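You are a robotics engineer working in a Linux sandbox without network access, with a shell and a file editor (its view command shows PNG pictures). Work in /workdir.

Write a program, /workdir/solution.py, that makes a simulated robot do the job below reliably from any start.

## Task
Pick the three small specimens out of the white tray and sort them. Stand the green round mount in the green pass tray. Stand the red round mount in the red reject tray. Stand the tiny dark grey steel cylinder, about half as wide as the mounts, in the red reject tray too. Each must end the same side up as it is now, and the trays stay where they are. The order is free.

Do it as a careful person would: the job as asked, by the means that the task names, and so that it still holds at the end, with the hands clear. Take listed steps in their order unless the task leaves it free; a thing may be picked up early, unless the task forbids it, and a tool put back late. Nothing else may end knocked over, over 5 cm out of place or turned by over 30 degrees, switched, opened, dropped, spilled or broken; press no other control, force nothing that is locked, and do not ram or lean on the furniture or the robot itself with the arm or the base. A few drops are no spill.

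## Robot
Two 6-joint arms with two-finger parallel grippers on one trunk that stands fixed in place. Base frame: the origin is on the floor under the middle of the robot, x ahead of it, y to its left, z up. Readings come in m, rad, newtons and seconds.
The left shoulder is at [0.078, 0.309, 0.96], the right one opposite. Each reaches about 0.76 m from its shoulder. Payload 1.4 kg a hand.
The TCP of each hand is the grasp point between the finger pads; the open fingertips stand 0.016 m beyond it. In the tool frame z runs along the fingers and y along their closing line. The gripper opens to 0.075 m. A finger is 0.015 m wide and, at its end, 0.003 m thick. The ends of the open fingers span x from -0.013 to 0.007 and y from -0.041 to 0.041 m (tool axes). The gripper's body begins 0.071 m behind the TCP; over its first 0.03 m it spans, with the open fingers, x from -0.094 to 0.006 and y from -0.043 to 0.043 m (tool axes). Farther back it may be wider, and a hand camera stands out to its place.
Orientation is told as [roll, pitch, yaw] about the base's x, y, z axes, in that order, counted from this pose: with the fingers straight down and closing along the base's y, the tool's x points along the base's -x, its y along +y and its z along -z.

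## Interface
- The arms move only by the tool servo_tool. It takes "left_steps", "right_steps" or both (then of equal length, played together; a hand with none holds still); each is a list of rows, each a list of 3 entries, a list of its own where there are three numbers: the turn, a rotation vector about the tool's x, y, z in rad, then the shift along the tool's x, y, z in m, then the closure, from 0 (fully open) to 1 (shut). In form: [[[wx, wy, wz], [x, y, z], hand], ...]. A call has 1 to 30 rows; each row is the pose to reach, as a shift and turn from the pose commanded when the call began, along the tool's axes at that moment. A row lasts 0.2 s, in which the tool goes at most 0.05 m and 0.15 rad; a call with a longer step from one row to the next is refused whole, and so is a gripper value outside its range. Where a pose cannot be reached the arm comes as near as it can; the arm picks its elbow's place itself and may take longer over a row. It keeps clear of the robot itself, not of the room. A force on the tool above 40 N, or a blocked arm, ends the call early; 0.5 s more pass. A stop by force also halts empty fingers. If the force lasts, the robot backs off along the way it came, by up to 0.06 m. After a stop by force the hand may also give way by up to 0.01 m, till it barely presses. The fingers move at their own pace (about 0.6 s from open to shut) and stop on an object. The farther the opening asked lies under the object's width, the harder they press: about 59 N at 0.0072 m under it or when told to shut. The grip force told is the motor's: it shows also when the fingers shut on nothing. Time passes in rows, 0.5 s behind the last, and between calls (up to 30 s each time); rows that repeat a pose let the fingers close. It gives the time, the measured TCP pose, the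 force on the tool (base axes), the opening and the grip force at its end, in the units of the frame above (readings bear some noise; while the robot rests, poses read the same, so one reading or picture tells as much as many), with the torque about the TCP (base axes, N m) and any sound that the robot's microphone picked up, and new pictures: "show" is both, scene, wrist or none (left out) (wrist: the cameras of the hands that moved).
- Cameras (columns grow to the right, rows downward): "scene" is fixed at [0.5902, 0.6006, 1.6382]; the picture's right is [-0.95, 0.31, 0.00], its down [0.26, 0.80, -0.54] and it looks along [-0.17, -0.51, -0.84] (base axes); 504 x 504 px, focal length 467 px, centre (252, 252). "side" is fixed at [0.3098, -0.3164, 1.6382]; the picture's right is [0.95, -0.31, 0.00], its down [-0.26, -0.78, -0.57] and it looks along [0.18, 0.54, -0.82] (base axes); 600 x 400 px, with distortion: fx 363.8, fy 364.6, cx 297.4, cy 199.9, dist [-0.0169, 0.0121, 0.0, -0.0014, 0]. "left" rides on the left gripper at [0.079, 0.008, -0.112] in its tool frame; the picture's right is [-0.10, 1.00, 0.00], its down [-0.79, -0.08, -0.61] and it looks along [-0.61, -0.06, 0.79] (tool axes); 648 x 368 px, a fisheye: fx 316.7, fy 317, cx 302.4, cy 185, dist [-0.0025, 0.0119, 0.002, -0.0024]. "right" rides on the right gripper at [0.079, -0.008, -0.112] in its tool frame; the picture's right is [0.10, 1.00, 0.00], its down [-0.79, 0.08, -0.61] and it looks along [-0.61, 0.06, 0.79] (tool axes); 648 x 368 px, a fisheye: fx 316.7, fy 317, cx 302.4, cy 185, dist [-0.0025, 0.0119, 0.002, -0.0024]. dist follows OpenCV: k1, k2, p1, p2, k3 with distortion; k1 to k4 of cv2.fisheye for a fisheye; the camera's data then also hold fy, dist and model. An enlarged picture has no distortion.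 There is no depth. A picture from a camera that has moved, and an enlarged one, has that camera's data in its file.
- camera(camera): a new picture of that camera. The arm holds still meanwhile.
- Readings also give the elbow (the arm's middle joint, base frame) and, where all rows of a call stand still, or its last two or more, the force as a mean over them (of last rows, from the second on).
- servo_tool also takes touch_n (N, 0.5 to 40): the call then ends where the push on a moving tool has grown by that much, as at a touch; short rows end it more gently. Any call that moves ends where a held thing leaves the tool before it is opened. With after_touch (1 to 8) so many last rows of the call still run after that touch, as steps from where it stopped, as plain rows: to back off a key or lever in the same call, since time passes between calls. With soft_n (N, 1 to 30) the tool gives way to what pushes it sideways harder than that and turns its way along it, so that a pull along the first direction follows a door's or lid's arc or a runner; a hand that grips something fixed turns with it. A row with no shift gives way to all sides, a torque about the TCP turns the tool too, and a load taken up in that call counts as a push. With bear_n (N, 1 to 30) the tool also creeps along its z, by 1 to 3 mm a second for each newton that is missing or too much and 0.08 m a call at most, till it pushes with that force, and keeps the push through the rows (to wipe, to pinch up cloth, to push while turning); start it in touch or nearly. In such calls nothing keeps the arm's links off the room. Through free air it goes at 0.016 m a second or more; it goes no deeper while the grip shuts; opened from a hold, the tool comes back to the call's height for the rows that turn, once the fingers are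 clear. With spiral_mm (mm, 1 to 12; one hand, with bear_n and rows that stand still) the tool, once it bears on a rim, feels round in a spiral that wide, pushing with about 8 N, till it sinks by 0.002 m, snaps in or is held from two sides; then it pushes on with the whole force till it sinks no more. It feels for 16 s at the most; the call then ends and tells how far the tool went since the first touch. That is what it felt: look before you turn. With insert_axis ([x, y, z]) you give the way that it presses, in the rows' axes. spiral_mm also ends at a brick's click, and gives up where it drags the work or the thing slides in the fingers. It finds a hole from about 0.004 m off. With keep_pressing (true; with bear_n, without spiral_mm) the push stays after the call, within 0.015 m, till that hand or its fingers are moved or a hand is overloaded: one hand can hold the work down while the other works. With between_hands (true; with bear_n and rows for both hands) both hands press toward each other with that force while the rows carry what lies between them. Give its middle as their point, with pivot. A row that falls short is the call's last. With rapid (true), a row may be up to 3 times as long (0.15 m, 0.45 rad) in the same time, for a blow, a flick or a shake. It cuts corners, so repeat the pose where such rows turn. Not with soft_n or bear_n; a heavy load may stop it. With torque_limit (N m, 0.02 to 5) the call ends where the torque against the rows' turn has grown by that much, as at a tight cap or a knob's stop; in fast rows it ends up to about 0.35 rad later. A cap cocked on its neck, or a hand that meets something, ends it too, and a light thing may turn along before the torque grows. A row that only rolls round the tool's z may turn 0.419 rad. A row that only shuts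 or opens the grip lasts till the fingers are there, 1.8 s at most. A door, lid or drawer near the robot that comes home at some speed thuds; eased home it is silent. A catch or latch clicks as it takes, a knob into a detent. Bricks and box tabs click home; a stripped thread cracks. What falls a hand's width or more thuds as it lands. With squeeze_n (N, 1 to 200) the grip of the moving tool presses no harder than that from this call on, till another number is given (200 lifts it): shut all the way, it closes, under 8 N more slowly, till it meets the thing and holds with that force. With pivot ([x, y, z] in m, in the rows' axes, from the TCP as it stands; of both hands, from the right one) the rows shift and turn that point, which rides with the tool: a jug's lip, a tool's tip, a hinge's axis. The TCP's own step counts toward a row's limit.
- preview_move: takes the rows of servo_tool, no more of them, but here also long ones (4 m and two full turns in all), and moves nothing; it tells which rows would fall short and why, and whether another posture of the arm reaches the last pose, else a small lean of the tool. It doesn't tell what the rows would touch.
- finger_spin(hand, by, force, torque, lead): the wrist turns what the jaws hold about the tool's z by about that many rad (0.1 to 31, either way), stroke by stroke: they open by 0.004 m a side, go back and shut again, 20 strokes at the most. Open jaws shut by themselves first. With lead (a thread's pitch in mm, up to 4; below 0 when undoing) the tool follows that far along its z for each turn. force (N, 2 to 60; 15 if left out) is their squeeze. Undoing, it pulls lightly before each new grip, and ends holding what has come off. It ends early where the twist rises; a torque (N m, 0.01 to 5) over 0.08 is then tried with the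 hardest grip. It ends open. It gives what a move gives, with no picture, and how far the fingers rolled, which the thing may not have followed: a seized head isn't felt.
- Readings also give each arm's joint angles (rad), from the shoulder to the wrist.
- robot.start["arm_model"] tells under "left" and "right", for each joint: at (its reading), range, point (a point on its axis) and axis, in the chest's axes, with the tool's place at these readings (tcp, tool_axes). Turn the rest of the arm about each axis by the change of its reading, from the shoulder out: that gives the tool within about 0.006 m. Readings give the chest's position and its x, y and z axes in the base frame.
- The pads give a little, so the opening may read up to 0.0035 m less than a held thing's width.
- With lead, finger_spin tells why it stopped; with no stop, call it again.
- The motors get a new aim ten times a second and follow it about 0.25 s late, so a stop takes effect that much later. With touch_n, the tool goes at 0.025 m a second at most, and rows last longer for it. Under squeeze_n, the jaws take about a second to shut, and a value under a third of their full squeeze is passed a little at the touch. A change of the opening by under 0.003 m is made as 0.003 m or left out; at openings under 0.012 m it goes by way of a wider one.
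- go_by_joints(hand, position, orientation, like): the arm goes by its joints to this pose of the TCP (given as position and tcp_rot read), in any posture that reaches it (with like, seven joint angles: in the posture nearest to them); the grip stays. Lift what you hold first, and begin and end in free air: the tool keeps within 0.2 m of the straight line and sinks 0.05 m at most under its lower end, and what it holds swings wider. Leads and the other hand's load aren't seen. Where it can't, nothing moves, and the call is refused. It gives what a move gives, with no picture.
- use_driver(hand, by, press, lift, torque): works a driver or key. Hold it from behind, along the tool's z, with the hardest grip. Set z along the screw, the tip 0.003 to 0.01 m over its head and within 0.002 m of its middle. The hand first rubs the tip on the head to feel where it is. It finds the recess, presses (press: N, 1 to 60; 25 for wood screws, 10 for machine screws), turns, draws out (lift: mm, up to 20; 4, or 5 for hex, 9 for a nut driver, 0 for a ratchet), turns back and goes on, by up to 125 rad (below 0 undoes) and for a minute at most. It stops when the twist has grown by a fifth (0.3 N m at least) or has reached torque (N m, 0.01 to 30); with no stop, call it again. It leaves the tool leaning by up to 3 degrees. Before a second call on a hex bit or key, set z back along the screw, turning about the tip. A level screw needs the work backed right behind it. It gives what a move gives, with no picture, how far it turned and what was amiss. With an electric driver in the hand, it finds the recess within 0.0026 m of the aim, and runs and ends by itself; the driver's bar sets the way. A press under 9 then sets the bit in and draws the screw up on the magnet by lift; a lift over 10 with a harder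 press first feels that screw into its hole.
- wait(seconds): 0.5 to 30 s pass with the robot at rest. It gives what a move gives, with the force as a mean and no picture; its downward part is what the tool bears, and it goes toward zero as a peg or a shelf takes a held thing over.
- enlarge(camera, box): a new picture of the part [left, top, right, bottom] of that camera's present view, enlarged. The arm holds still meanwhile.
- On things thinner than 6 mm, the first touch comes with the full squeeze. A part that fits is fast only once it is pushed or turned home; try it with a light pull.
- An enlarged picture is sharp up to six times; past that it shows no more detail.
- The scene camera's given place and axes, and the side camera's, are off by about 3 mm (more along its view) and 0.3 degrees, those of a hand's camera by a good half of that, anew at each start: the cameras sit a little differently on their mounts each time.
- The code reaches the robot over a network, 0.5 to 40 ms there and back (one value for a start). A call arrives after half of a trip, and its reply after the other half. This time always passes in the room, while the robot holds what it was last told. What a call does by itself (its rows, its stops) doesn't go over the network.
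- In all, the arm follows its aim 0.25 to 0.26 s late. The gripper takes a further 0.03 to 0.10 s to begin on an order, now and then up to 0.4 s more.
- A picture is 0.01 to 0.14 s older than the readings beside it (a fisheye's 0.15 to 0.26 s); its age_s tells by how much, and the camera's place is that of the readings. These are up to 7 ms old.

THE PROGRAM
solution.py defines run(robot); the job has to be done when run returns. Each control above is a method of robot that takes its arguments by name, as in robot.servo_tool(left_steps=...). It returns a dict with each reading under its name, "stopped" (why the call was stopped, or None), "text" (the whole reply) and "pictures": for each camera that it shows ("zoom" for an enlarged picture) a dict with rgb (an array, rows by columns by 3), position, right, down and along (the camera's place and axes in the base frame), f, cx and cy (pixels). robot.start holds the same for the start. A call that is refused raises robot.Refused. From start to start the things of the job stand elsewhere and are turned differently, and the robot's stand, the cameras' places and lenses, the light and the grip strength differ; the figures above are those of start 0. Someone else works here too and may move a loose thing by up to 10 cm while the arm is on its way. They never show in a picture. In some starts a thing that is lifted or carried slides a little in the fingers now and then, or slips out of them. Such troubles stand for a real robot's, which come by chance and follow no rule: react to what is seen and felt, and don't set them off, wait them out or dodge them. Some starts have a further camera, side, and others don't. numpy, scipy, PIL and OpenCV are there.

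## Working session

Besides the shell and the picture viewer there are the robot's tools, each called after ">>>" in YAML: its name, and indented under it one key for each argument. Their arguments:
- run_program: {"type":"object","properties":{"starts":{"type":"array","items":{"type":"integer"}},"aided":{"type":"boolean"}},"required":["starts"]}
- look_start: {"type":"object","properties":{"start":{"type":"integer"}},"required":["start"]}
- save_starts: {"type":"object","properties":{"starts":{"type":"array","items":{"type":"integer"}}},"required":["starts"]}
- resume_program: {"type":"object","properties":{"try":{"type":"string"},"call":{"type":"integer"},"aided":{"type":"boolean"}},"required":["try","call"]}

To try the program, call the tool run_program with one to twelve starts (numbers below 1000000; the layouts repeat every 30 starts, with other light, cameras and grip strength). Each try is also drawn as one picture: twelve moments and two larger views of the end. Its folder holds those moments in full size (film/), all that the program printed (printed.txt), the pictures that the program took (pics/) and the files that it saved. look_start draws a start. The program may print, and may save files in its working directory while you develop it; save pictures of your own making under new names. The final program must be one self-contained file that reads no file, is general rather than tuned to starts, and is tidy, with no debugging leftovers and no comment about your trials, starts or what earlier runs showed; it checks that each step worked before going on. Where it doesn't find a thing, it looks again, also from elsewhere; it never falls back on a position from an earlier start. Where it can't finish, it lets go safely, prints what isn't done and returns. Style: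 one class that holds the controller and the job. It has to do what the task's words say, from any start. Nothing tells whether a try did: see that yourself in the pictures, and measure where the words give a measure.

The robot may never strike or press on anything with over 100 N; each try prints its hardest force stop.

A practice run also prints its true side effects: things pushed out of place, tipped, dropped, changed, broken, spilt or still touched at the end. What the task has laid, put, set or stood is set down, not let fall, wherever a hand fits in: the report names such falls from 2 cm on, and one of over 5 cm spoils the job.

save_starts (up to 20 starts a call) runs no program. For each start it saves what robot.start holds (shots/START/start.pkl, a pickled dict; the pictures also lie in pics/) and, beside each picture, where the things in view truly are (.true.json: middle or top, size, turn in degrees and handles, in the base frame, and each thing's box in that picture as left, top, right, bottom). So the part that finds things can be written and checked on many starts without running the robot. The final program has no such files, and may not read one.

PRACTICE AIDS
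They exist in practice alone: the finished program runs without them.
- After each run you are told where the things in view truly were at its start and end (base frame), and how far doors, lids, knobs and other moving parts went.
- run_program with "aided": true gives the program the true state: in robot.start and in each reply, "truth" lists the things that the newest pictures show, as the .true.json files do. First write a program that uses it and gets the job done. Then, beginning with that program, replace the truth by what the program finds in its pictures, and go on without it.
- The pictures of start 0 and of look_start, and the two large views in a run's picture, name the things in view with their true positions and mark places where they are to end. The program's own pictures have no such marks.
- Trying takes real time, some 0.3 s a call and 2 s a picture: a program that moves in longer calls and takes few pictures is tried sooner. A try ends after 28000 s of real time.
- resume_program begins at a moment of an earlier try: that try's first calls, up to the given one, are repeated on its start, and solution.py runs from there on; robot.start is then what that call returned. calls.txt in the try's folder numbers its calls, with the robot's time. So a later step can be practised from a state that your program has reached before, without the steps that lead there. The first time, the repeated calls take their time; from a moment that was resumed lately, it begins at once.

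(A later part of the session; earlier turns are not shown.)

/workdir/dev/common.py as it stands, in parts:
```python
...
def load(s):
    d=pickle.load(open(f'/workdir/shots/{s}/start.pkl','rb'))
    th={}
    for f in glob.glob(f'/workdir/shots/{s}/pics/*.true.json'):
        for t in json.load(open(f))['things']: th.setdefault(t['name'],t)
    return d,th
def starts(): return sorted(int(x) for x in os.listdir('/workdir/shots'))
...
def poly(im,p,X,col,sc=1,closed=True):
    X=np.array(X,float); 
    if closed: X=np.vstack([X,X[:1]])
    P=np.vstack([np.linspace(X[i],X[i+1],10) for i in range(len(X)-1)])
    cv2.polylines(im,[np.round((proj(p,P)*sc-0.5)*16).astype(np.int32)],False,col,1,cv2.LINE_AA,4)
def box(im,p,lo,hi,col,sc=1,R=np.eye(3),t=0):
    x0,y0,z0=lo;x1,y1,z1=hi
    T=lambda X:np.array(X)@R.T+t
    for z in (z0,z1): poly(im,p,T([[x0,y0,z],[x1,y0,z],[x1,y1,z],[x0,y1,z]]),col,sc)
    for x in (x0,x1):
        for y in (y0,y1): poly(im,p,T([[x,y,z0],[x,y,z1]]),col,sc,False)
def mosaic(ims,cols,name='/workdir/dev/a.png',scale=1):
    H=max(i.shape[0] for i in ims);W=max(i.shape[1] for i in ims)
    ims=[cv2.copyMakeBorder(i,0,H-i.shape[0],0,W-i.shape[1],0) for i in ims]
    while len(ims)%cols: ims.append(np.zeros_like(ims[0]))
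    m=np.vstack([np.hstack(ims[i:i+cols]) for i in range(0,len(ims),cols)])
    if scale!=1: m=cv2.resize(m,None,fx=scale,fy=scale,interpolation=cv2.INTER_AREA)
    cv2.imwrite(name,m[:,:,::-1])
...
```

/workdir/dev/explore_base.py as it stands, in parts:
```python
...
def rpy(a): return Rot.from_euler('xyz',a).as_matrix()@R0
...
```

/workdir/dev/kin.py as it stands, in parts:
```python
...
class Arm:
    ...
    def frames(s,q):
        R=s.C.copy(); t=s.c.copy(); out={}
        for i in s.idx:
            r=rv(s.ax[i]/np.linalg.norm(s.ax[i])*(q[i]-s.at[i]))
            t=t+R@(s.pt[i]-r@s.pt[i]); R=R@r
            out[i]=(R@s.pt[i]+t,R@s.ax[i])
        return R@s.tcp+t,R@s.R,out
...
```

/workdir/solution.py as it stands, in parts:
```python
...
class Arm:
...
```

View /workdir/dev/a.png

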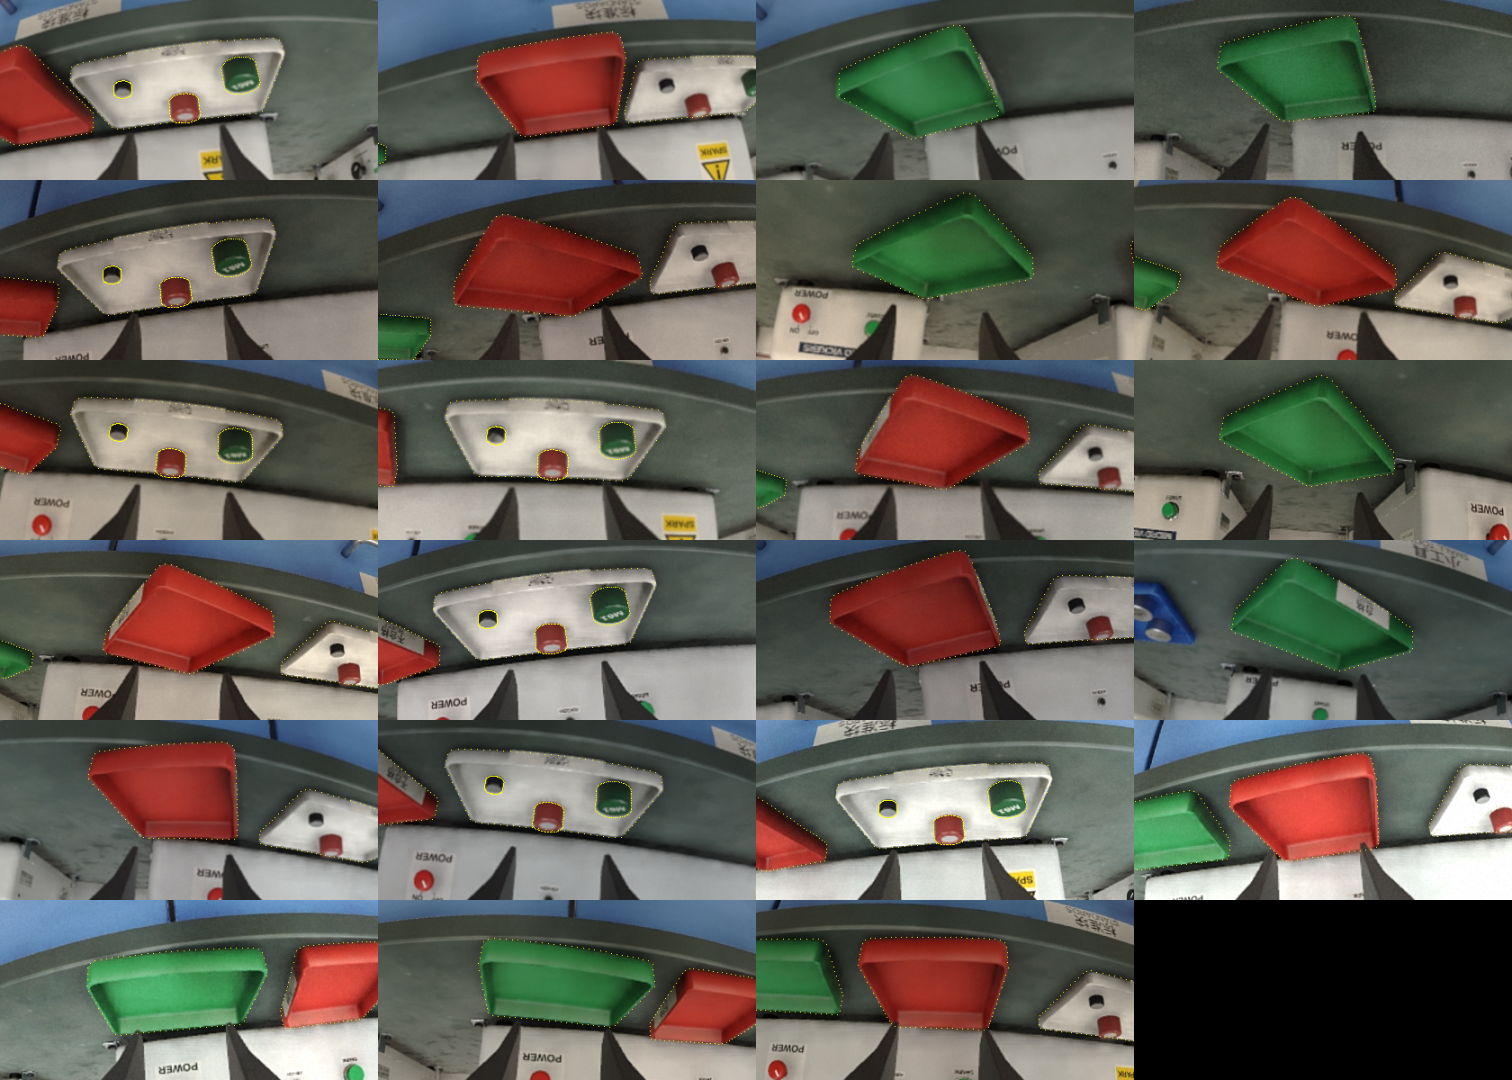

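```bash
cd /workdir/dev; cat > t2.py <<'E'
from common import *; from kin import *
np.set_printoptions(precision=1,suppress=True,linewidth=200)
ims=[]
for s in (0,2,5,10,13):
    o=pickle.load(open(f'../runs/005_start{s}/out.pkl','rb')); seen=set()
    for n,r,l in o[1:]:
        h,name,k=n.split(':')
        if k!='z' or h in seen: continue
        seen.add(h)
        p=r['pictures']['zoom']; tcp=np.array(l[h+'_position']); R=rpy(l[h+'_tcp_rot']); g=l[h+'_finger_gap']/2
        im=(255*(p['rgb']/255.)**0.6).astype('uint8')
        for sg in (1,-1):
            T=lambda X:(np.array(X)*[1,sg,1])@R.T+tcp
            poly(im,p,T([[0.006,g,-0.02],[0.006,g,0.016],[-0.007,g,0.016],[-0.04,g,-0.02]]),(255,255,0),closed=False)
            poly(im,p,T([[0.006,g+0.003,0.016],[0.006,g+0.007,-0.002],[0.006,g+0.018,-0.02]]),(0,255,255),closed=False)
        ims.append(im[330:,60:600])
        print(s,h,p['f'],p['cx'],p['cy'],R.T@(p['position']-tcp)*1000)
mosaic(ims[:6],3)
o=pickle.load(open('../runs/004_start6/out.pkl','rb')); d,_=load(6)
n,r,l=o[6]; p=r['pictures']['zoom']; im=cv2.resize((255*(p['rgb']/255.)**0.6).astype('uint8'),None,fx=1.6,fy=1.6)
a=Arm(d,'right'); P,R,fr=a.frames(np.array(l['right_joint angles']))
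box(im,p,[-0.094,-0.043,-0.101],[0.006,0.043,-0.071],(255,255,0),1.6,R,P)
box(im,p,[0.079-.012,-0.02,-0.124],[0.079+.012,0.004,-0.1],(255,255,0),1.6,R,P)
poly(im,p,np.array([[0.006,0,-0.06],[0.006,0,0.016],[-0.007,0,0.016],[-0.04,0,-0.02],[-0.094,0,-0.055]])@R.T+P,(0,255,0),1.6)
pt,ax=fr[5]; c=P+R@[-0.044,0,-0.1665]; ax=(pt-c)/np.linalg.norm(pt-c); u=np.cross(ax,R[:,2]); v=np.cross(ax,u)
for t in (0.04,0.095):
    poly(im,p,[c+ax*t+0.033*(np.cos(w)*u+np.sin(w)*v) for w in np.linspace(0,6.28,20)],(255,0,255),1.6)
cv2.imwrite('b.png',im[120:720,100:700,::-1])
E
python3 t2.py
```

```text
0 left 947.4 314.3 566.6 [  79.1    7.3 -112.6]
0 right 947.4 314.3 566.6 [  78.9   -8.8 -112.4]
2 left 947.4 314.3 566.6 [  78.7    7.4 -112.5]
2 right 947.4 314.3 566.6 [  79.    -9.  -112.5]
5 left 947.4 314.3 566.6 [  78.6    8.2 -112.3]
5 right 947.4 314.3 566.6 [  78.1   -6.4 -112.1]
10 left 947.4 314.3 566.6 [  78.3    8.2 -112.5]
10 right 947.4 314.3 566.6 [  78.1   -6.8 -112.2]
13 left 947.4 314.3 566.6 [  79.6    7.5 -112.7]
13 right 947.4 314.3 566.6 [  79.8   -7.7 -113. ]
```

View /workdir/dev/a.png

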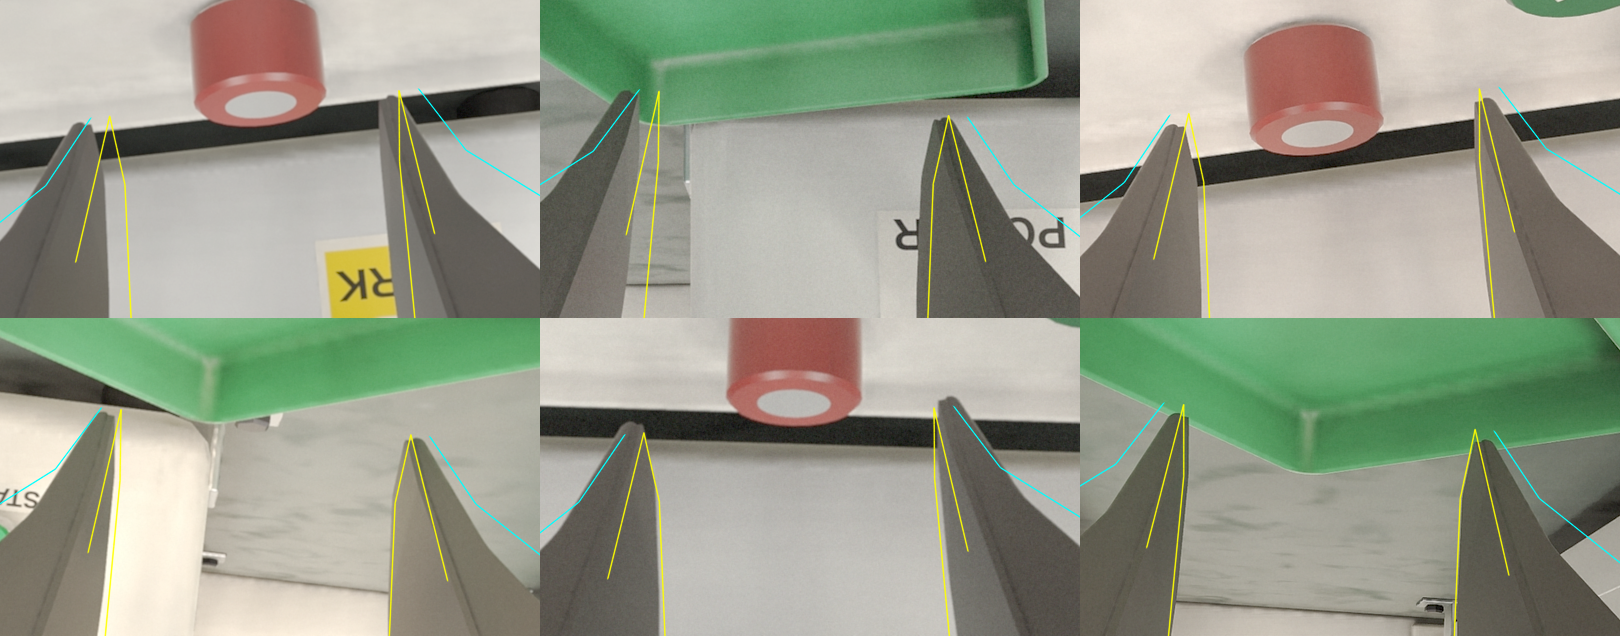

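View /workdir/dev/b.png

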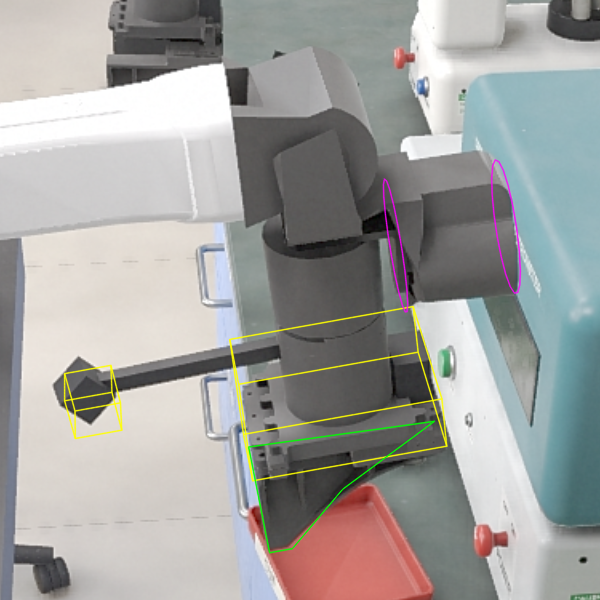

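```bash
cd /workdir/dev; cat > p1_head.py <<'E'
"""Sort three specimens from the white tray into the pass tray and the reject tray.

The trays stand close in front of tall instruments, so the hands lean forward and keep their
bulk on the robot's side.  The fixed cameras give the overview.  The hand cameras measure how
each hand truly stands to a tray, and steer every grasp and every set-down.
"""
import itertools
from types import SimpleNamespace

import cv2
import numpy as np
from scipy.ndimage import map_coordinates
from scipy.spatial.transform import Rotation

# The workplace, in m.  A shape is length, width, height and corner radius.
BENCH_Z = 0.80
TRAY_FLOOR = 0.004
TRAY_WALL = 0.004
WORK_AREA = ((0.28, -0.70), (0.72, 0.70))
TRAYS = {
    "white tray": ("white", (0.170, 0.120, 0.014, 0.008)),
    "red tray": ("red", (0.140, 0.110, 0.022, 0.008)),
    "green tray": ("green", (0.140, 0.110, 0.022, 0.008)),
}
SPECIMENS = {
    "steel cylinder": ("grey", (0.016, 0.016, 0.010, 0.008), "red tray"),
    "red mount": ("red", (0.030, 0.030, 0.020, 0.015), "red tray"),
    "green mount": ("green", (0.030, 0.030, 0.020, 0.015), "green tray"),
}

UP = np.array([0.0, 0.0, 1.0])
E
cat > p2_geom.py <<'E'


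# ---------------------------------------------------------------------------------- geometry

def turn(vector):
    """Rotation matrix of a rotation vector."""
    return Rotation.from_rotvec(vector).as_matrix()


def turn_vector(matrix):
    """Rotation vector of a rotation matrix."""
    return Rotation.from_matrix(matrix).as_rotvec()


def tool_axes(roll, pitch, yaw):
    """The tool's axes, as columns, for an orientation as the robot tells it."""
    return Rotation.from_euler("xyz", [roll, pitch, yaw]).as_matrix() @ np.diag([-1.0, 1.0, -1.0])


def footprint(shape, grow=0.0):
    """Points round a rounded rectangle that is grown by a margin."""
    length, width, _, radius = shape
    points = []
    for quarter, signs in enumerate([(1, 1), (-1, 1), (-1, -1), (1, -1)]):
        angles = (np.linspace(0, 1, 9) + quarter) * np.pi / 2
        centre = np.multiply(signs, [length / 2 - radius, width / 2 - radius])
        points.append(centre + (radius + grow) * np.c_[np.cos(angles), np.sin(angles)])
    return np.vstack(points)


def along(path, lengths, shares):
    """Points at the given shares of a path whose pieces have the given lengths."""
    run = np.r_[0, np.cumsum(lengths)]
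    return np.stack([np.interp(shares * run[-1], run, column) for column in path.T], axis=1)


def solid(thing, chamfer=0.001):
    """Corner points of a thing's convex hull in the base frame."""
    height = thing.shape[2]
    layers = [(0, -chamfer), (chamfer, 0), (height - chamfer, 0), (height, -chamfer)]
    points = np.vstack([np.insert(footprint(thing.shape, grow), 2, z, axis=1) for z, grow in layers])
    return points @ turn(thing.yaw * UP).T + thing.foot


def outside(thing, points):
    """Level distance of points from a thing's outline; below zero inside it."""
    length, width, _, radius = thing.shape
    local = ((np.asarray(points) - thing.foot) @ turn(thing.yaw * UP))[..., :2]
    excess = np.abs(local) - [length / 2 - radius, width / 2 - radius]
    return np.linalg.norm(np.maximum(excess, 0), axis=-1) + np.minimum(excess.max(axis=-1), 0) - radius


def changed(record, **fields):
    """A copy of a record with some fields replaced."""
    return SimpleNamespace(**{**vars(record), **fields})
E
cat > p3_vis.py <<'E'


# ------------------------------------------------------------------------------------ vision

def make_view(picture):
    """A picture with its camera's data, in the form that the functions below take."""
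    return SimpleNamespace(
        rgb=picture["rgb"].astype(np.float32),
        eye=np.array(picture["position"], float),
        axes=np.stack([picture[key] for key in ("right", "down", "along")], axis=1),
        focal=np.array([picture["f"], picture.get("fy", picture["f"])]),
        centre=np.array([picture["cx"], picture["cy"]]) - 0.5,
        model=picture.get("model"),
        dist=picture.get("dist"))


def project(view, points):
    """Pixel (column, row) of each point; NaN where the lens cannot see it."""
    local = (np.asarray(points) - view.eye) @ view.axes
    across = np.linalg.norm(local[..., :2], axis=-1, keepdims=True) + 1e-12
    angle = np.arctan2(across, local[..., 2:])
    angle = np.where(angle < (1.0 if view.model == "radial" else 1.4), angle, np.nan)
    if view.model == "fisheye":
        radius = angle * np.polyval([*view.dist[::-1], 1.0], angle ** 2)
        flat = local[..., :2] / across * radius
    else:
        flat = local[..., :2] / across * np.tan(angle)
    if view.model == "radial":
        k1, k2, p1, p2, k3 = view.dist
        r2 = np.sum(flat ** 2, axis=-1, keepdims=True)
        gain = np.polyval([k3, k2, k1, 1.0], r2) + 2 * flat @ np.array([[p2], [p1]])
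        flat = flat * gain + r2 * [p2, p1]
    return view.centre + view.focal * flat


def sample(image, pixels):
    """Values of a one-channel image at pixels; NaN outside the image."""
    pixels = np.nan_to_num(pixels, nan=-9.0)
    return map_coordinates(image, [pixels[..., 1], pixels[..., 0]], order=1, cval=np.nan)


def likeness(view, colour):
    """How much each pixel looks like a colour; a clear edge is a step of one or more."""
    red, green, blue = np.moveaxis(cv2.GaussianBlur(view.rgb, (0, 0), 0.7), -1, 0)
    total = red + green + blue + 30
    if colour == "red":
        return np.clip((red - np.maximum(green, blue)) / total / 0.15, 0, 1.5)
    if colour == "green":
        return np.clip((green - np.maximum(red, blue)) / total / 0.08, 0, 2.0)
    low = np.minimum(np.minimum(red, green), blue)
    high = np.maximum(np.maximum(red, green), blue)
    if colour == "white":
        return np.log(low + 15) / 0.5
    return -np.log(high + 15) / 0.3 - np.clip((high - low) / total - 0.08, 0, 0.15) / 0.03


def search(view, like, thing, area, yaws):
    """The pose within an area at which a thing's outline stands out best, and its score.

    The picture is laid onto the planes of the thing's foot and top.  Where both show the thing
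    lies its footprint, whatever the angle of view.
    """
    width, height = thing.shape[1:3]
    step = max(width / 36, 0.001)
    band = max(width / 24, 0.002)
    pad = int((np.hypot(*thing.shape[:2]) / 2 + band) / step) + 1
    low, high = np.array(area)
    counts = ((high - low) / step).astype(int) + 1
    xs, ys = (low[i] + step * np.arange(-pad, counts[i] + pad) for i in range(2))
    grid = np.stack(np.meshgrid(xs, ys, [thing.foot[2]], indexing="ij"), axis=-1)[:, :, 0]
    plan = np.minimum(*(sample(like, project(view, grid + z * UP)) for z in (0, height)))

    rings = [np.vstack([ring, ring[:1]]) for ring in (footprint(thing.shape, g) for g in (-band, band))]
    lengths = np.linalg.norm(np.diff(rings[1], axis=0), axis=1)
    rings = [along(ring, lengths, np.arange(32) / 32) for ring in rings]
    best = (-np.inf, None)
    for yaw in yaws:
        inner, outer = (np.rint(ring @ turn(yaw * UP)[:2, :2].T / step).astype(int) + pad for ring in rings)
        score = np.zeros(counts, np.float32)
        for (i, j), (k, m) in zip(inner, outer):
            contrast = (plan[i:i + counts[0], j:j + counts[1]] - plan[k:k + counts[0], m:m + counts[1]])
            score += np.nan_to_num(np.clip(contrast, -0.5, 1.0))
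        cell = np.unravel_index(score.argmax(), score.shape)
        if score[cell] / len(inner) > best[0]:
            foot = np.r_[low + step * np.array(cell), thing.foot[2]]
            best = (score[cell] / len(inner), changed(thing, foot=foot, yaw=yaw))
    return best


def silhouette(view, corners, count):
    """Points spread over the silhouette of a convex solid, their pixels and outward normals."""
    rays = corners - view.eye
    rays /= np.linalg.norm(rays, axis=1, keepdims=True)
    ahead = rays.mean(axis=0)
    across = np.linalg.svd(ahead[None])[2][1:]
    flat = 1000 * (rays @ across.T) / (rays @ ahead)[:, None]
    order = cv2.convexHull(flat.astype(np.float32), returnPoints=False)[:, 0]
    order = np.r_[order, order[0]]
    lengths = np.linalg.norm(np.diff(rays[order], axis=0), axis=1)
    shares = (np.arange(count) + 0.5) / count
    points = along(corners[order], lengths, shares)
    pixels = project(view, points)
    tangents = project(view, along(corners[order], lengths, shares + 1e-3)) - pixels
    normals = tangents[:, ::-1] * [1, -1] / (np.linalg.norm(tangents, axis=1, keepdims=True) + 1e-12)
    facing = np.nansum((pixels - project(view, corners.mean(axis=0))) * normals)
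    return points, pixels, normals * np.sign(facing)


def find_edges(view, like, pixels, normals, reach, sharp):
    """Offset of the nearby edge along each normal; NaN where there is none.

    The edge is where the likeness falls most, or, if sharp, where the colour changes most.
    """
    offsets = np.arange(-reach - 1.5, reach + 1.75, 0.5)
    lines = pixels[:, None] + offsets[:, None] * normals[:, None]
    profile = sample(like, lines)
    fall = profile[:, :-6] - profile[:, 6:]
    slope = profile[:, 2:-4] - profile[:, 4:-2] + 0.2 * fall
    if sharp:
        smooth = cv2.GaussianBlur(view.rgb, (0, 0), 0.7)
        colours = np.stack([sample(smooth[..., channel], lines) for channel in range(3)], axis=-1)
        slope = np.linalg.norm(colours[:, 2:-4] - colours[:, 4:-2], axis=-1)
    slope = np.nan_to_num(np.where(fall > 0.1, slope, 0))
    rows = np.arange(len(pixels))
    peak = np.clip(slope.argmax(axis=1), 1, slope.shape[1] - 2)
    before, top, after = (slope[rows, peak + shift] for shift in (-1, 0, 1))
    between = np.clip(0.5 * (before - after) / np.minimum(before - 2 * top + after, -1e-9), -1, 1)
    return np.where(fall[rows, peak] > 0.25, offsets[peak + 3] + 0.5 * between, np.nan)


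def fit(view, like, solids, pivot, spread, reach, usable=None):
    """Move convex solids as one body until their silhouettes lie on the picture's edges.

    spread holds the expected size of the turn about the pivot and of the shift (six numbers),
    reach the farthest edge to look for, in pixels.  Returns the turn, the shift and the share
    of the silhouette that the picture confirms.
    """
    def moved(state, points):
        return (points - pivot) @ turn(state[:3]).T + pivot + state[3:]

    state = np.zeros(6)
    stiffness = np.asarray(spread, float) ** -2
    for radius in [*np.geomspace(max(reach, 3), 3, 6), 2, 2]:
        parts = [silhouette(view, moved(state, corners), 120) for corners in solids]
        points, pixels, normals = (np.vstack(column) for column in zip(*parts))
        points = (points - pivot - state[3:]) @ turn(state[:3]) + pivot
        if usable is not None:
            points, pixels, normals = (array[usable(points)] for array in (points, pixels, normals))
        offsets = find_edges(view, like, pixels, normals, radius, sharp=radius < 3)
        found = np.isfinite(offsets)
        if found.sum() < 12:
            return np.eye(3), np.zeros(3), 0.0
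        points, normals = points[found], normals[found]
        edges = pixels[found] + offsets[found, None] * normals

        def misses(trial):
            return np.nan_to_num(np.sum((project(view, moved(trial, points)) - edges) * normals, axis=1))

        for _ in range(3):
            miss = misses(state)
            slopes = np.stack([(misses(state + step) - miss) / 1e-6 for step in 1e-6 * np.eye(6)], axis=1)
            weights = 1 / (radius ** 2 + (4 * miss) ** 2)
            state -= np.linalg.solve(slopes.T @ (weights[:, None] * slopes) + np.diag(stiffness),
                                     slopes.T @ (weights * miss) + stiffness * state)
    return turn(state[:3]), state[3:], np.sum(np.abs(misses(state)) < 1.2) / len(found)


def pixel_size(view, point):
    """Metres that a pixel covers at a point."""
    return np.linalg.norm(point - view.eye) / view.focal[0]


def settle(view, like, thing, slack):
    """Fit an upright thing to a picture, starting within slack of it; returns share and thing."""
    spread = [1e-4, 1e-4, 0.3 if thing.name in TRAYS else 1e-4, 0.05, 0.05, 0.002]
    rotation, shift, share = fit(view, like, [solid(thing)], thing.foot, spread,
                                 slack / pixel_size(view, thing.foot))
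    return share, changed(thing, foot=thing.foot + shift, yaw=thing.yaw + turn_vector(rotation)[2])
E
cat > mk.py <<'E'
import glob
def core(): return ''.join(open(f).read() for f in sorted(glob.glob('/workdir/dev/p[0-9]_*.py')))
exec(core())
TN={'white tray':'white mount tray','red tray':'red reject tray','green tray':'green pass tray','steel cylinder':'bolt section','red mount':'polished resin mount','green mount':'etched resin mount'}
def true_thing(th,n):
    t=th[TN[n]]; c,s=(TRAYS.get(n) or SPECIMENS[n])[:2]
    return SimpleNamespace(name=n,colour=c,shape=s,foot=np.array([*t['centre'][:2],t['foot_top_z'][0]]),yaw=np.radians(t['yaw']))
def draw(im,view,corners,col=(255,255,0),n=60):
    for u in silhouette(view,corners,n)[1]:
        if np.isfinite(u).all(): cv2.circle(im,tuple(np.rint(u).astype(int)),0,col)
E
cat > t3.py <<'E'
from common import *; from mk import *
import time,sys
for s in starts():
    d,th=load(s)
    for cam in ('scene','side'):
        if cam not in d['pictures']: continue
        v=make_view(d['pictures'][cam]); line=f'{s:2d} {cam:5s}'; t0=time.time()
        for n in TN:
            t=true_thing(th,n); like=likeness(v,t.colour)
            w=true_thing(th,'white tray').foot[:2]
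            sc,f=search(v,like,t,WORK_AREA if n in TRAYS else (w-[0.06,0.09],w+[0.06,0.09]),np.radians(np.arange(0,180,7.5)) if n in TRAYS else [0])
            sh,g=settle(v,like,f,0.008 if n in TRAYS else 0.003)
            e=np.linalg.norm((g.foot-t.foot)[:2])*1000; ey=(np.degrees(g.yaw-t.yaw)+90)%180-90
            line+=f' |{sc:4.2f} {sh:4.2f} {e:4.0f}'+(f' {ey:3.0f}' if n in TRAYS else '')+('*' if e>15 else ' ')
        print(line,f'{time.time()-t0:.1f}')
E
python3 t3.py
```

```text
 0 scene |0.80 1.00    2   0  |0.97 0.81    0   1  |0.76 0.57    4   0  |1.00 1.00   66* |0.67 1.00    2  |0.69 1.00    2  0.6
 0 side  |0.89 0.99   11   0  |0.96 0.58    8   2  |1.00 0.60    3   2  |0.84 0.74   87* |0.41 1.00    6  |0.40 0.94    7  0.6
 1 scene |1.00 0.99   10  -0  |0.84 0.72   10   0  |0.88 0.70    9   0  |0.99 1.00    9  |0.64 1.00    9  |0.55 1.00    8  0.6
 1 side  |0.66 0.88    1  -0  |0.95 0.68    4  -1  |1.00 0.72    5  -0  |0.92 0.78   73* |0.37 1.00    4  |0.39 0.91    4  0.6
 2 scene |0.75 0.98    5   0  |0.96 0.77    5   0  |0.68 0.51    2  -0  |1.00 1.00    4  |0.69 1.00    5  |0.43 0.90    4  0.5
 2 side  |0.74 0.72    6  -1  |0.83 0.68    3  -1  |1.00 0.47    5  -1  |0.86 0.70   83* |0.35 1.00    3  |0.23 0.88    4  0.6
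 3 scene |0.78 0.99    6   0  |0.84 0.66    6   1  |0.89 0.46    8  -2  |1.00 1.00    7  |0.58 1.00    7  |0.45 0.99    7  0.5
 3 side  |0.86 0.63    3  -0  |0.98 0.69    1   0  |1.00 0.68    3   0  |0.89 0.58   88* |0.37 0.90    2  |0.21 0.89    2  0.6
 4 scene |0.69 0.74    7  -0  |0.88 0.53    9  -1  |1.00 0.44    3   0  |0.99 0.66   76* |0.52 1.00    8  |0.35 0.84    9  0.5
 4 side  |0.88 0.83    3  -0  |0.88 0.56    7  -1  |0.67 0.56    8  -3  |0.99 0.82   68* |0.48 1.00    5  |0.32 0.91    5  0.6
 5 scene |0.75 0.92    5   0  |0.78 0.61    6   1  |0.85 0.64    8  -0  |0.83 1.00    6  |0.31 0.89    6  |0.26 0.82    6  0.6
 5 side  |0.93 0.97    3   0  |0.96 0.89    4   1  |0.63 0.58    5  -0  |0.94 1.00    3  |0.64 1.00    3  |0.55 1.00    3  0.6
 6 scene |0.86 0.95    4  -0  |0.87 0.59    4  -1  |0.88 0.42    5  -0  |0.90 1.00    2  |0.39 0.93    2  |0.26 0.94    2  0.6
 6 side  |0.91 0.99    4  -0  |0.98 0.70    4  -1  |0.63 0.58    1   0  |0.93 1.00    2  |0.64 1.00    2  |0.39 1.00    2  0.6
 7 scene |0.61 0.64    8   0  |0.63 0.51    1   2  |0.59 0.54    2   1  |0.98 1.00    2  |0.56 0.98    2  |0.64 0.96    3  0.6
 7 side  |0.69 0.72    6   0  |0.98 0.84    3  -0  |0.99 0.67    3   0  |0.66 0.94   91* |0.25 0.90    3  |0.23 0.83    3  0.6
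 8 scene |1.00 1.00    5   0  |0.96 0.85    8   0  |0.65 0.61   10   1  |0.89 0.82   74* |0.43 1.00    6  |0.31 0.99    6  0.6
 8 side  |0.52 0.40  488 -12* |0.93 0.87    6  -1  |1.00 0.61    8  -1  |0.71 0.83   73* |0.25 0.92    5  |0.24 0.92    4  0.6
 9 scene |1.00 1.00    7   0  |0.84 0.80    9   1  |0.83 0.83   12   1  |1.00 1.00    7  |0.82 1.00    6  |0.78 1.00    6  0.6
 9 side  |0.74 0.70  425  90* |0.98 0.86    5  -0  |0.99 0.42    3   1  |0.88 1.00    4  |0.27 0.90    5  |0.25 0.87    5  0.6
10 scene |0.76 0.99    6  -0  |0.80 0.53    6  -0  |0.80 0.70   12  -0  |0.85 1.00    7  |0.59 1.00    7  |0.29 0.75    7  0.6
10 side  |0.70 0.63    5   0  |0.96 0.89    1  -1  |1.00 0.37    2   1  |0.97 1.00    3  |0.34 1.00    3  |0.32 0.77    2  0.6
11 scene |0.68 0.67    3   0  |0.84 0.53    6  -0  |0.99 0.46    4   2  |0.90 0.73   79* |0.48 1.00    5  |0.47 0.89    5  0.6
11 side  |0.57 0.63   12  -0  |0.63 0.64    7  -0  |0.52 0.42   46  -2* |1.00 0.58   51* |0.59 0.99    4  |0.49 1.00    4  0.6
12 scene |0.94 1.00    9  -0  |0.97 0.74    9  -0  |0.73 0.72   13  -2  |0.92 0.57   61* |0.55 0.98   10  |0.31 0.93   10  0.6
12 side  |0.89 0.96    6   0  |0.93 0.81    4   1  |0.83 0.70    4  -1  |0.77 0.92   56* |0.35 1.00    5  |0.32 1.00    5  0.6
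13 scene |0.52 0.38  386  83* |0.66 0.45    5   0  |0.56 0.49    2   0  |0.93 0.71   62* |0.38 1.00    4  |0.41 0.93    4  0.6
13 side  |0.75 0.86    5   0  |0.94 0.57    2   1  |0.99 0.48    4  -1  |1.00 1.00    3  |0.49 1.00    3  |0.41 0.95    3  0.6
14 scene |0.82 0.87    3   0  |0.94 0.45    6  -1  |0.96 0.81   11  -2  |0.93 1.00    7  |0.72 1.00    6  |0.44 1.00    6  0.5
14 side  |0.68 0.72    4  -0  |0.94 0.89    3  -0  |0.89 0.53    1   1  |0.97 1.00    1  |0.36 1.00    2  |0.29 0.93    2  0.6
15 scene |1.00 1.00    6  -0  |1.00 0.91    6  -0  |0.95 0.77    9  -0  |1.00 1.00    7  |0.69 1.00    7  |0.66 0.99    6  0.5
15 side  |0.88 0.90    5  -0  |1.00 0.75    2  -0  |1.00 0.68    2   0  |0.86 1.00    2  |0.37 1.00    2  |0.30 0.88    2  0.6
16 scene |0.73 0.98    8   0  |0.96 0.70   10   1  |0.89 0.80   11   0  |0.97 0.68   58* |0.63 1.00    7  |0.62 0.99    7  0.5
16 side  |0.77 0.80    4  -0  |1.00 0.67    1   0  |1.00 0.39    2   1  |0.82 0.90   81* |0.29 1.00    3  |0.26 0.90    4  0.6
17 scene |0.79 0.97    6  -0  |0.99 0.68    9  -0  |0.92 0.69    4   1  |0.97 0.72   57* |0.60 1.00    5  |0.44 0.75    5  0.5
17 side  |1.00 0.98    3  -0  |0.93 0.94    3  -0  |0.94 0.70    5   2  |1.00 1.00    4  |0.45 1.00    3  |0.35 1.00    3  0.6
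18 scene |0.73 0.97    8  -0  |0.97 0.65    7  -0  |1.00 0.59    7   0  |0.91 1.00    9  |0.47 1.00   10  |0.39 0.87   10  0.6
18 side  |0.57 0.37   41 -90* |0.96 0.60    5   1  |0.63 0.52    8   0  |0.66 0.51  159* |0.44 1.00    3  |0.44 1.00    3  0.6
19 scene |0.92 1.00    3   1  |0.97 0.86    4  -0  |0.92 0.74    5  -0  |1.00 1.00    3  |0.74 1.00    4  |0.52 0.93    3  0.5
19 side  |0.72 0.73    3   0  |0.98 0.68    3   0  |0.99 0.57    3  -0  |0.91 1.00    2  |0.36 1.00    2  |0.26 0.84    2  0.6
```

```bash
cd /workdir/dev; cat > t4.py <<'E'
from common import *; from mk import *
ims=[]
def show(v,pic,t,K):
    like=likeness(v,t.colour); sh,g=settle(v,like,t,0.015)
    P,px,N=silhouette(v,solid(g),120)
    lo=np.maximum(np.nanmin(px,0).astype(int)-6,0); hi=np.nanmax(px,0).astype(int)+6
    im=cv2.resize(pic['rgb'][lo[1]:hi[1],lo[0]:hi[0]],None,fx=K,fy=K,interpolation=cv2.INTER_NEAREST); im=(255*(im/255.)**0.7).astype('uint8')
    for sharp,col in ((False,(0,128,255)),(True,(255,0,255)),(None,(255,255,0))):
        o=find_edges(v,like,px,N,2,sharp) if sharp is not None else np.zeros(len(px))
        for u in px+o[:,None]*N:
            if np.isfinite(u).all(): cv2.circle(im,tuple(np.rint((u-lo+.5)*K-.5).astype(int)),1,col,-1)
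    print(sh); ims.append(im)
d,th=load(4); pic=d['pictures']['scene']; show(make_view(pic),pic,true_thing(th,'green tray'),4)
d,th=load(6); o=pickle.load(open('../runs/004_start6/out.pkl','rb')); pic=o[2][1]['pictures']['zoom']; show(make_view(pic),pic,true_thing(th,'green tray'),2)
mosaic(ims,2)
E
python3 t4.py
```

```text
0.4583333333333333
0.4666666666666667
```

View /workdir/dev/a.png

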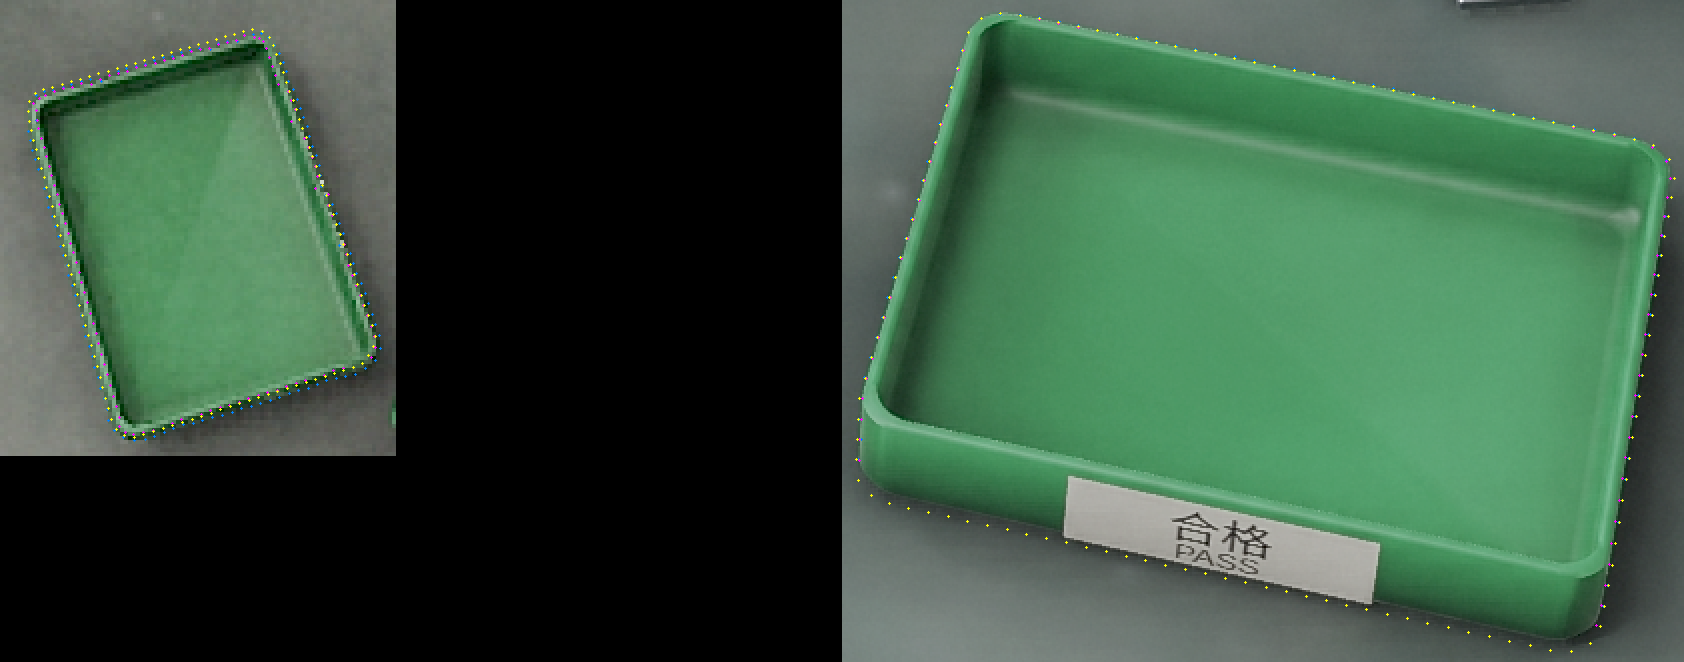

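```bash
cd /workdir/dev; cat > t5.py <<'E'
from common import *; from mk import *
from scipy.optimize import least_squares
np.set_printoptions(precision=2,suppress=True,linewidth=200)
def solid2(t,par):
    f,c,r,g,dh=par; L,W,H,_=t.shape; H=H+dh
    if t.name not in TRAYS: r=L/2
    lay=[(0,-f),(0.3*f,-0.3*f),(f,0),(H-c,0),(H-0.3*c,-0.3*c),(H,-c)]
    return np.vstack([np.insert(footprint((L,W,H,r),gr+g),2,z,axis=1) for z,gr in lay])@turn(t.yaw*UP).T+t.foot
def study(data,par0,free):
    obs=[]
    for v,t in data:
        like=likeness(v,t.colour); V=solid2(t,par0)
        R,s,sh=fit(v,like,[V],t.foot,[.07]*3+[.02]*3,0.014/pixel_size(v,t.foot))
        R,s2,sh=fit(v,like,[V],t.foot,[.07]*3+[.02]*3,0.014/pixel_size(v,t.foot))
        P,px,N=silhouette(v,(V-t.foot)@R.T+t.foot+s,240); o=find_edges(v,like,px,N,5,True); ok=np.isfinite(o)
        if sh>0.25: obs.append((v,t,np.r_[turn_vector(R),s],(px+o[:,None]*N)[ok]))
    def res(x):
        par=np.array(par0,float); par[free]=x[:len(free)]/1000; out=[]
        for k,(v,t,s0,E) in enumerate(obs):
            s=s0+x[len(free)+6*k:][:6]/1000
            px=project(v,(solid2(t,par)-t.foot)@turn(s[:3]).T+t.foot+s[3:])
            h=px[cv2.convexHull(px.astype(np.float32),returnPoints=False)[:,0]]; d=np.roll(h,-1,0)-h; n=d[:,::-1]*[1,-1]/(np.linalg.norm(d,axis=1)[:,None]+1e-9)
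            n*=np.sign(np.sum((h-h.mean(0))*n)); out.append((np.einsum('ijk,jk->ij',E[:,None]-h,n)).max(1))
        return np.concatenate(out)
    x=np.r_[np.array(par0)[free]*1000,np.zeros(6*len(obs))]
    r=least_squares(res,x,loss='cauchy',f_scale=0.7,diff_step=None,max_nfev=25)
    print(len(obs),r.x[:len(free)],'med',np.median(abs(res(x))),np.median(abs(r.fun)))
D={n:[] for n in TN}
d,th=load(6); o=pickle.load(open('../runs/004_start6/out.pkl','rb'))
for i,n in ((0,'white tray'),(1,'red tray'),(2,'green tray'),(4,'green tray'),(0,'red mount'),(0,'green mount')):
    D[n].append((make_view(o[i][1]['pictures']['zoom']),true_thing(th,n)))
study(D['white tray'],[.003,.001,.008,0,0],[0,1,2])
study(D['red tray']+D['green tray'],[.003,.001,.008,0,0],[0,1,2])
study(D['red tray']+D['green tray'],[.003,.001,.008,0,0],[0,1,2,3,4])
E
python3 t5.py
cat > t6.py <<'E'
from common import *; from mk import *
from scipy.optimize import least_squares
np.set_printoptions(precision=2,suppress=True,linewidth=200)
def finger(par,gap,sg):
    x0,x1,t0,t1,xb,c,yi,x0b=par
    P=[]
    for y,yb in ((yi,yi),(t0,t1)):
        P+=[(x0b,yb,-0.001),(x0,y,0.016-c),(x0-c,y,0.016),(x1,y,0.016),(xb,yb,-0.001)]
    return (np.array(P)+[0,gap/2,0])*[1,sg,1]
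par0=np.array([.006,-.007,.0025,.006,-.021,.001,0,.006])
obs=[];ims=[]
def add(p,l,h):
    v=make_view(p); tcp=np.array(l[h+'_position']); R=tool_axes(*l[h+'_tcp_rot']); gap=l[h+'_finger_gap']
    v.eye=R.T@(v.eye-tcp); v.axes=R.T@v.axes
    like=-np.log(cv2.GaussianBlur(v.rgb,(0,0),0.7).max(-1)+15)/0.3
    S=[finger(par0,gap,s) for s in (1,-1)]
    _,s,sh=fit(v,like,S,np.zeros(3),[1e-5]*3+[.003]*3,25,usable=lambda P:P[:,2]>0.001)
    E=[]
    for V in S:
        P,px,N=silhouette(v,V+s,200); o=find_edges(v,like,px,N,6,True); ok=np.isfinite(o)&(P[:,2]-s[2]>0.001); E.append((px+o[:,None]*N)[ok])
    obs.append((v,gap,s,E)); print(h,gap,s*1000,round(sh,2))
for s in (0,2,5,10,13):
    o=pickle.load(open(f'../runs/005_start{s}/out.pkl','rb')); last={}
    for n,r,l in o[1:]:
        h,name,k=n.split(':')
        if k=='z' and ('green' in name or 'red' in name and h not in last): last[h]=(r['pictures']['zoom'],l,h)
    for a in last.values(): add(*a)
def res(x):
    par=x[:8]/1000; out=[]
    for k,(v,gap,s0,EE) in enumerate(obs):
        s=s0+x[8+3*k:][:3]/1000; out.append(s*1000/3)
        for sg,E in zip((1,-1),EE):
            px=project(v,finger(par,gap,sg)+s)
            h=px[cv2.convexHull(px.astype(np.float32),returnPoints=False)[:,0]]; d=np.roll(h,-1,0)-h; n=d[:,::-1]*[1,-1]/(np.linalg.norm(d,axis=1)[:,None]+1e-9)
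            n*=np.sign(np.sum((h-h.mean(0))*n)); out.append((np.einsum('ijk,jk->ij',E[:,None]-h,n)).max(1))
    out.append((x[:8]-par0*1000)*[30,1,1,1,.3,1,30,3])
    return np.concatenate(out)
x=np.r_[par0*1000,np.zeros(3*len(obs))]
r=least_squares(res,x,loss='soft_l1',f_scale=0.7,max_nfev=40)
print(r.x[:8],np.median(abs(res(x))),np.median(abs(r.fun)))
S=np.array([o[2]*1000 for o in obs])+r.x[8:].reshape(-1,3); print(S,S.mean(0))
for k in (0,1,4,6):
    v,gap,_,EE=obs[k]; im=(255*(v.rgb/255)**.6).astype('uint8')
    for sg in (1,-1): draw(im,v,finger(r.x[:8]/1000,gap,sg)+S[k]/1000,n=100)
    u=project(v,np.array([0,gap/2,0.008])).astype(int)
    ims.append(cv2.resize(im[u[1]-70:u[1]+80,u[0]-55:u[0]+70],None,fx=3,fy=3,interpolation=0))
mosaic(ims,4)
E
python3 t6.py
```

```text
1 [1.59 3.93 6.02] med 0.37666123360170994 0.26461739210296703
3 [3.87 1.81 8.23] med 0.1788756251324104 0.1493436795016656
3 [ 1.4   0.35 10.55 -2.04 -3.73] med 0.1788756251324104 0.14734008327907427
left 0.045 [-0.46 -3.26 -0.79] 0.84
right 0.045 [ 1.31 -2.78 -2.67] 0.79
left 0.0451 [-0.47 -1.17 -1.41] 0.83
right 0.0451 [ 0.22 -0.8  -1.03] 0.79
left 0.045 [ 3.21 -0.1  -2.41] 0.63
right 0.045 [-2.11  0.59  1.2 ] 0.84
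left 0.0451 [ 2.16 -0.31 -2.08] 0.81
right 0.0451 [-0.21  0.82 -4.14] 0.72
left 0.0451 [-0.18  0.97  0.89] 0.8
right 0.0451 [0.34 1.31 2.25] 0.68
[  6.    -5.79   2.56   5.78 -20.93   1.32   0.     5.3 ] 0.4193915165905082 0.1853721363394235
[[-0.39 -3.25 -0.26]
 [ 1.5  -2.77 -2.31]
 [-0.39 -1.17 -0.84]
 [ 0.27 -0.81 -0.45]
 [ 3.15 -0.09 -1.73]
 [-1.99  0.58  1.68]
 [ 2.4  -0.31 -1.61]
 [-0.16  0.84 -3.61]
 [ 0.02  0.97  1.35]
 [ 0.29  1.31  2.78]] [ 0.47 -0.47 -0.5 ]
```

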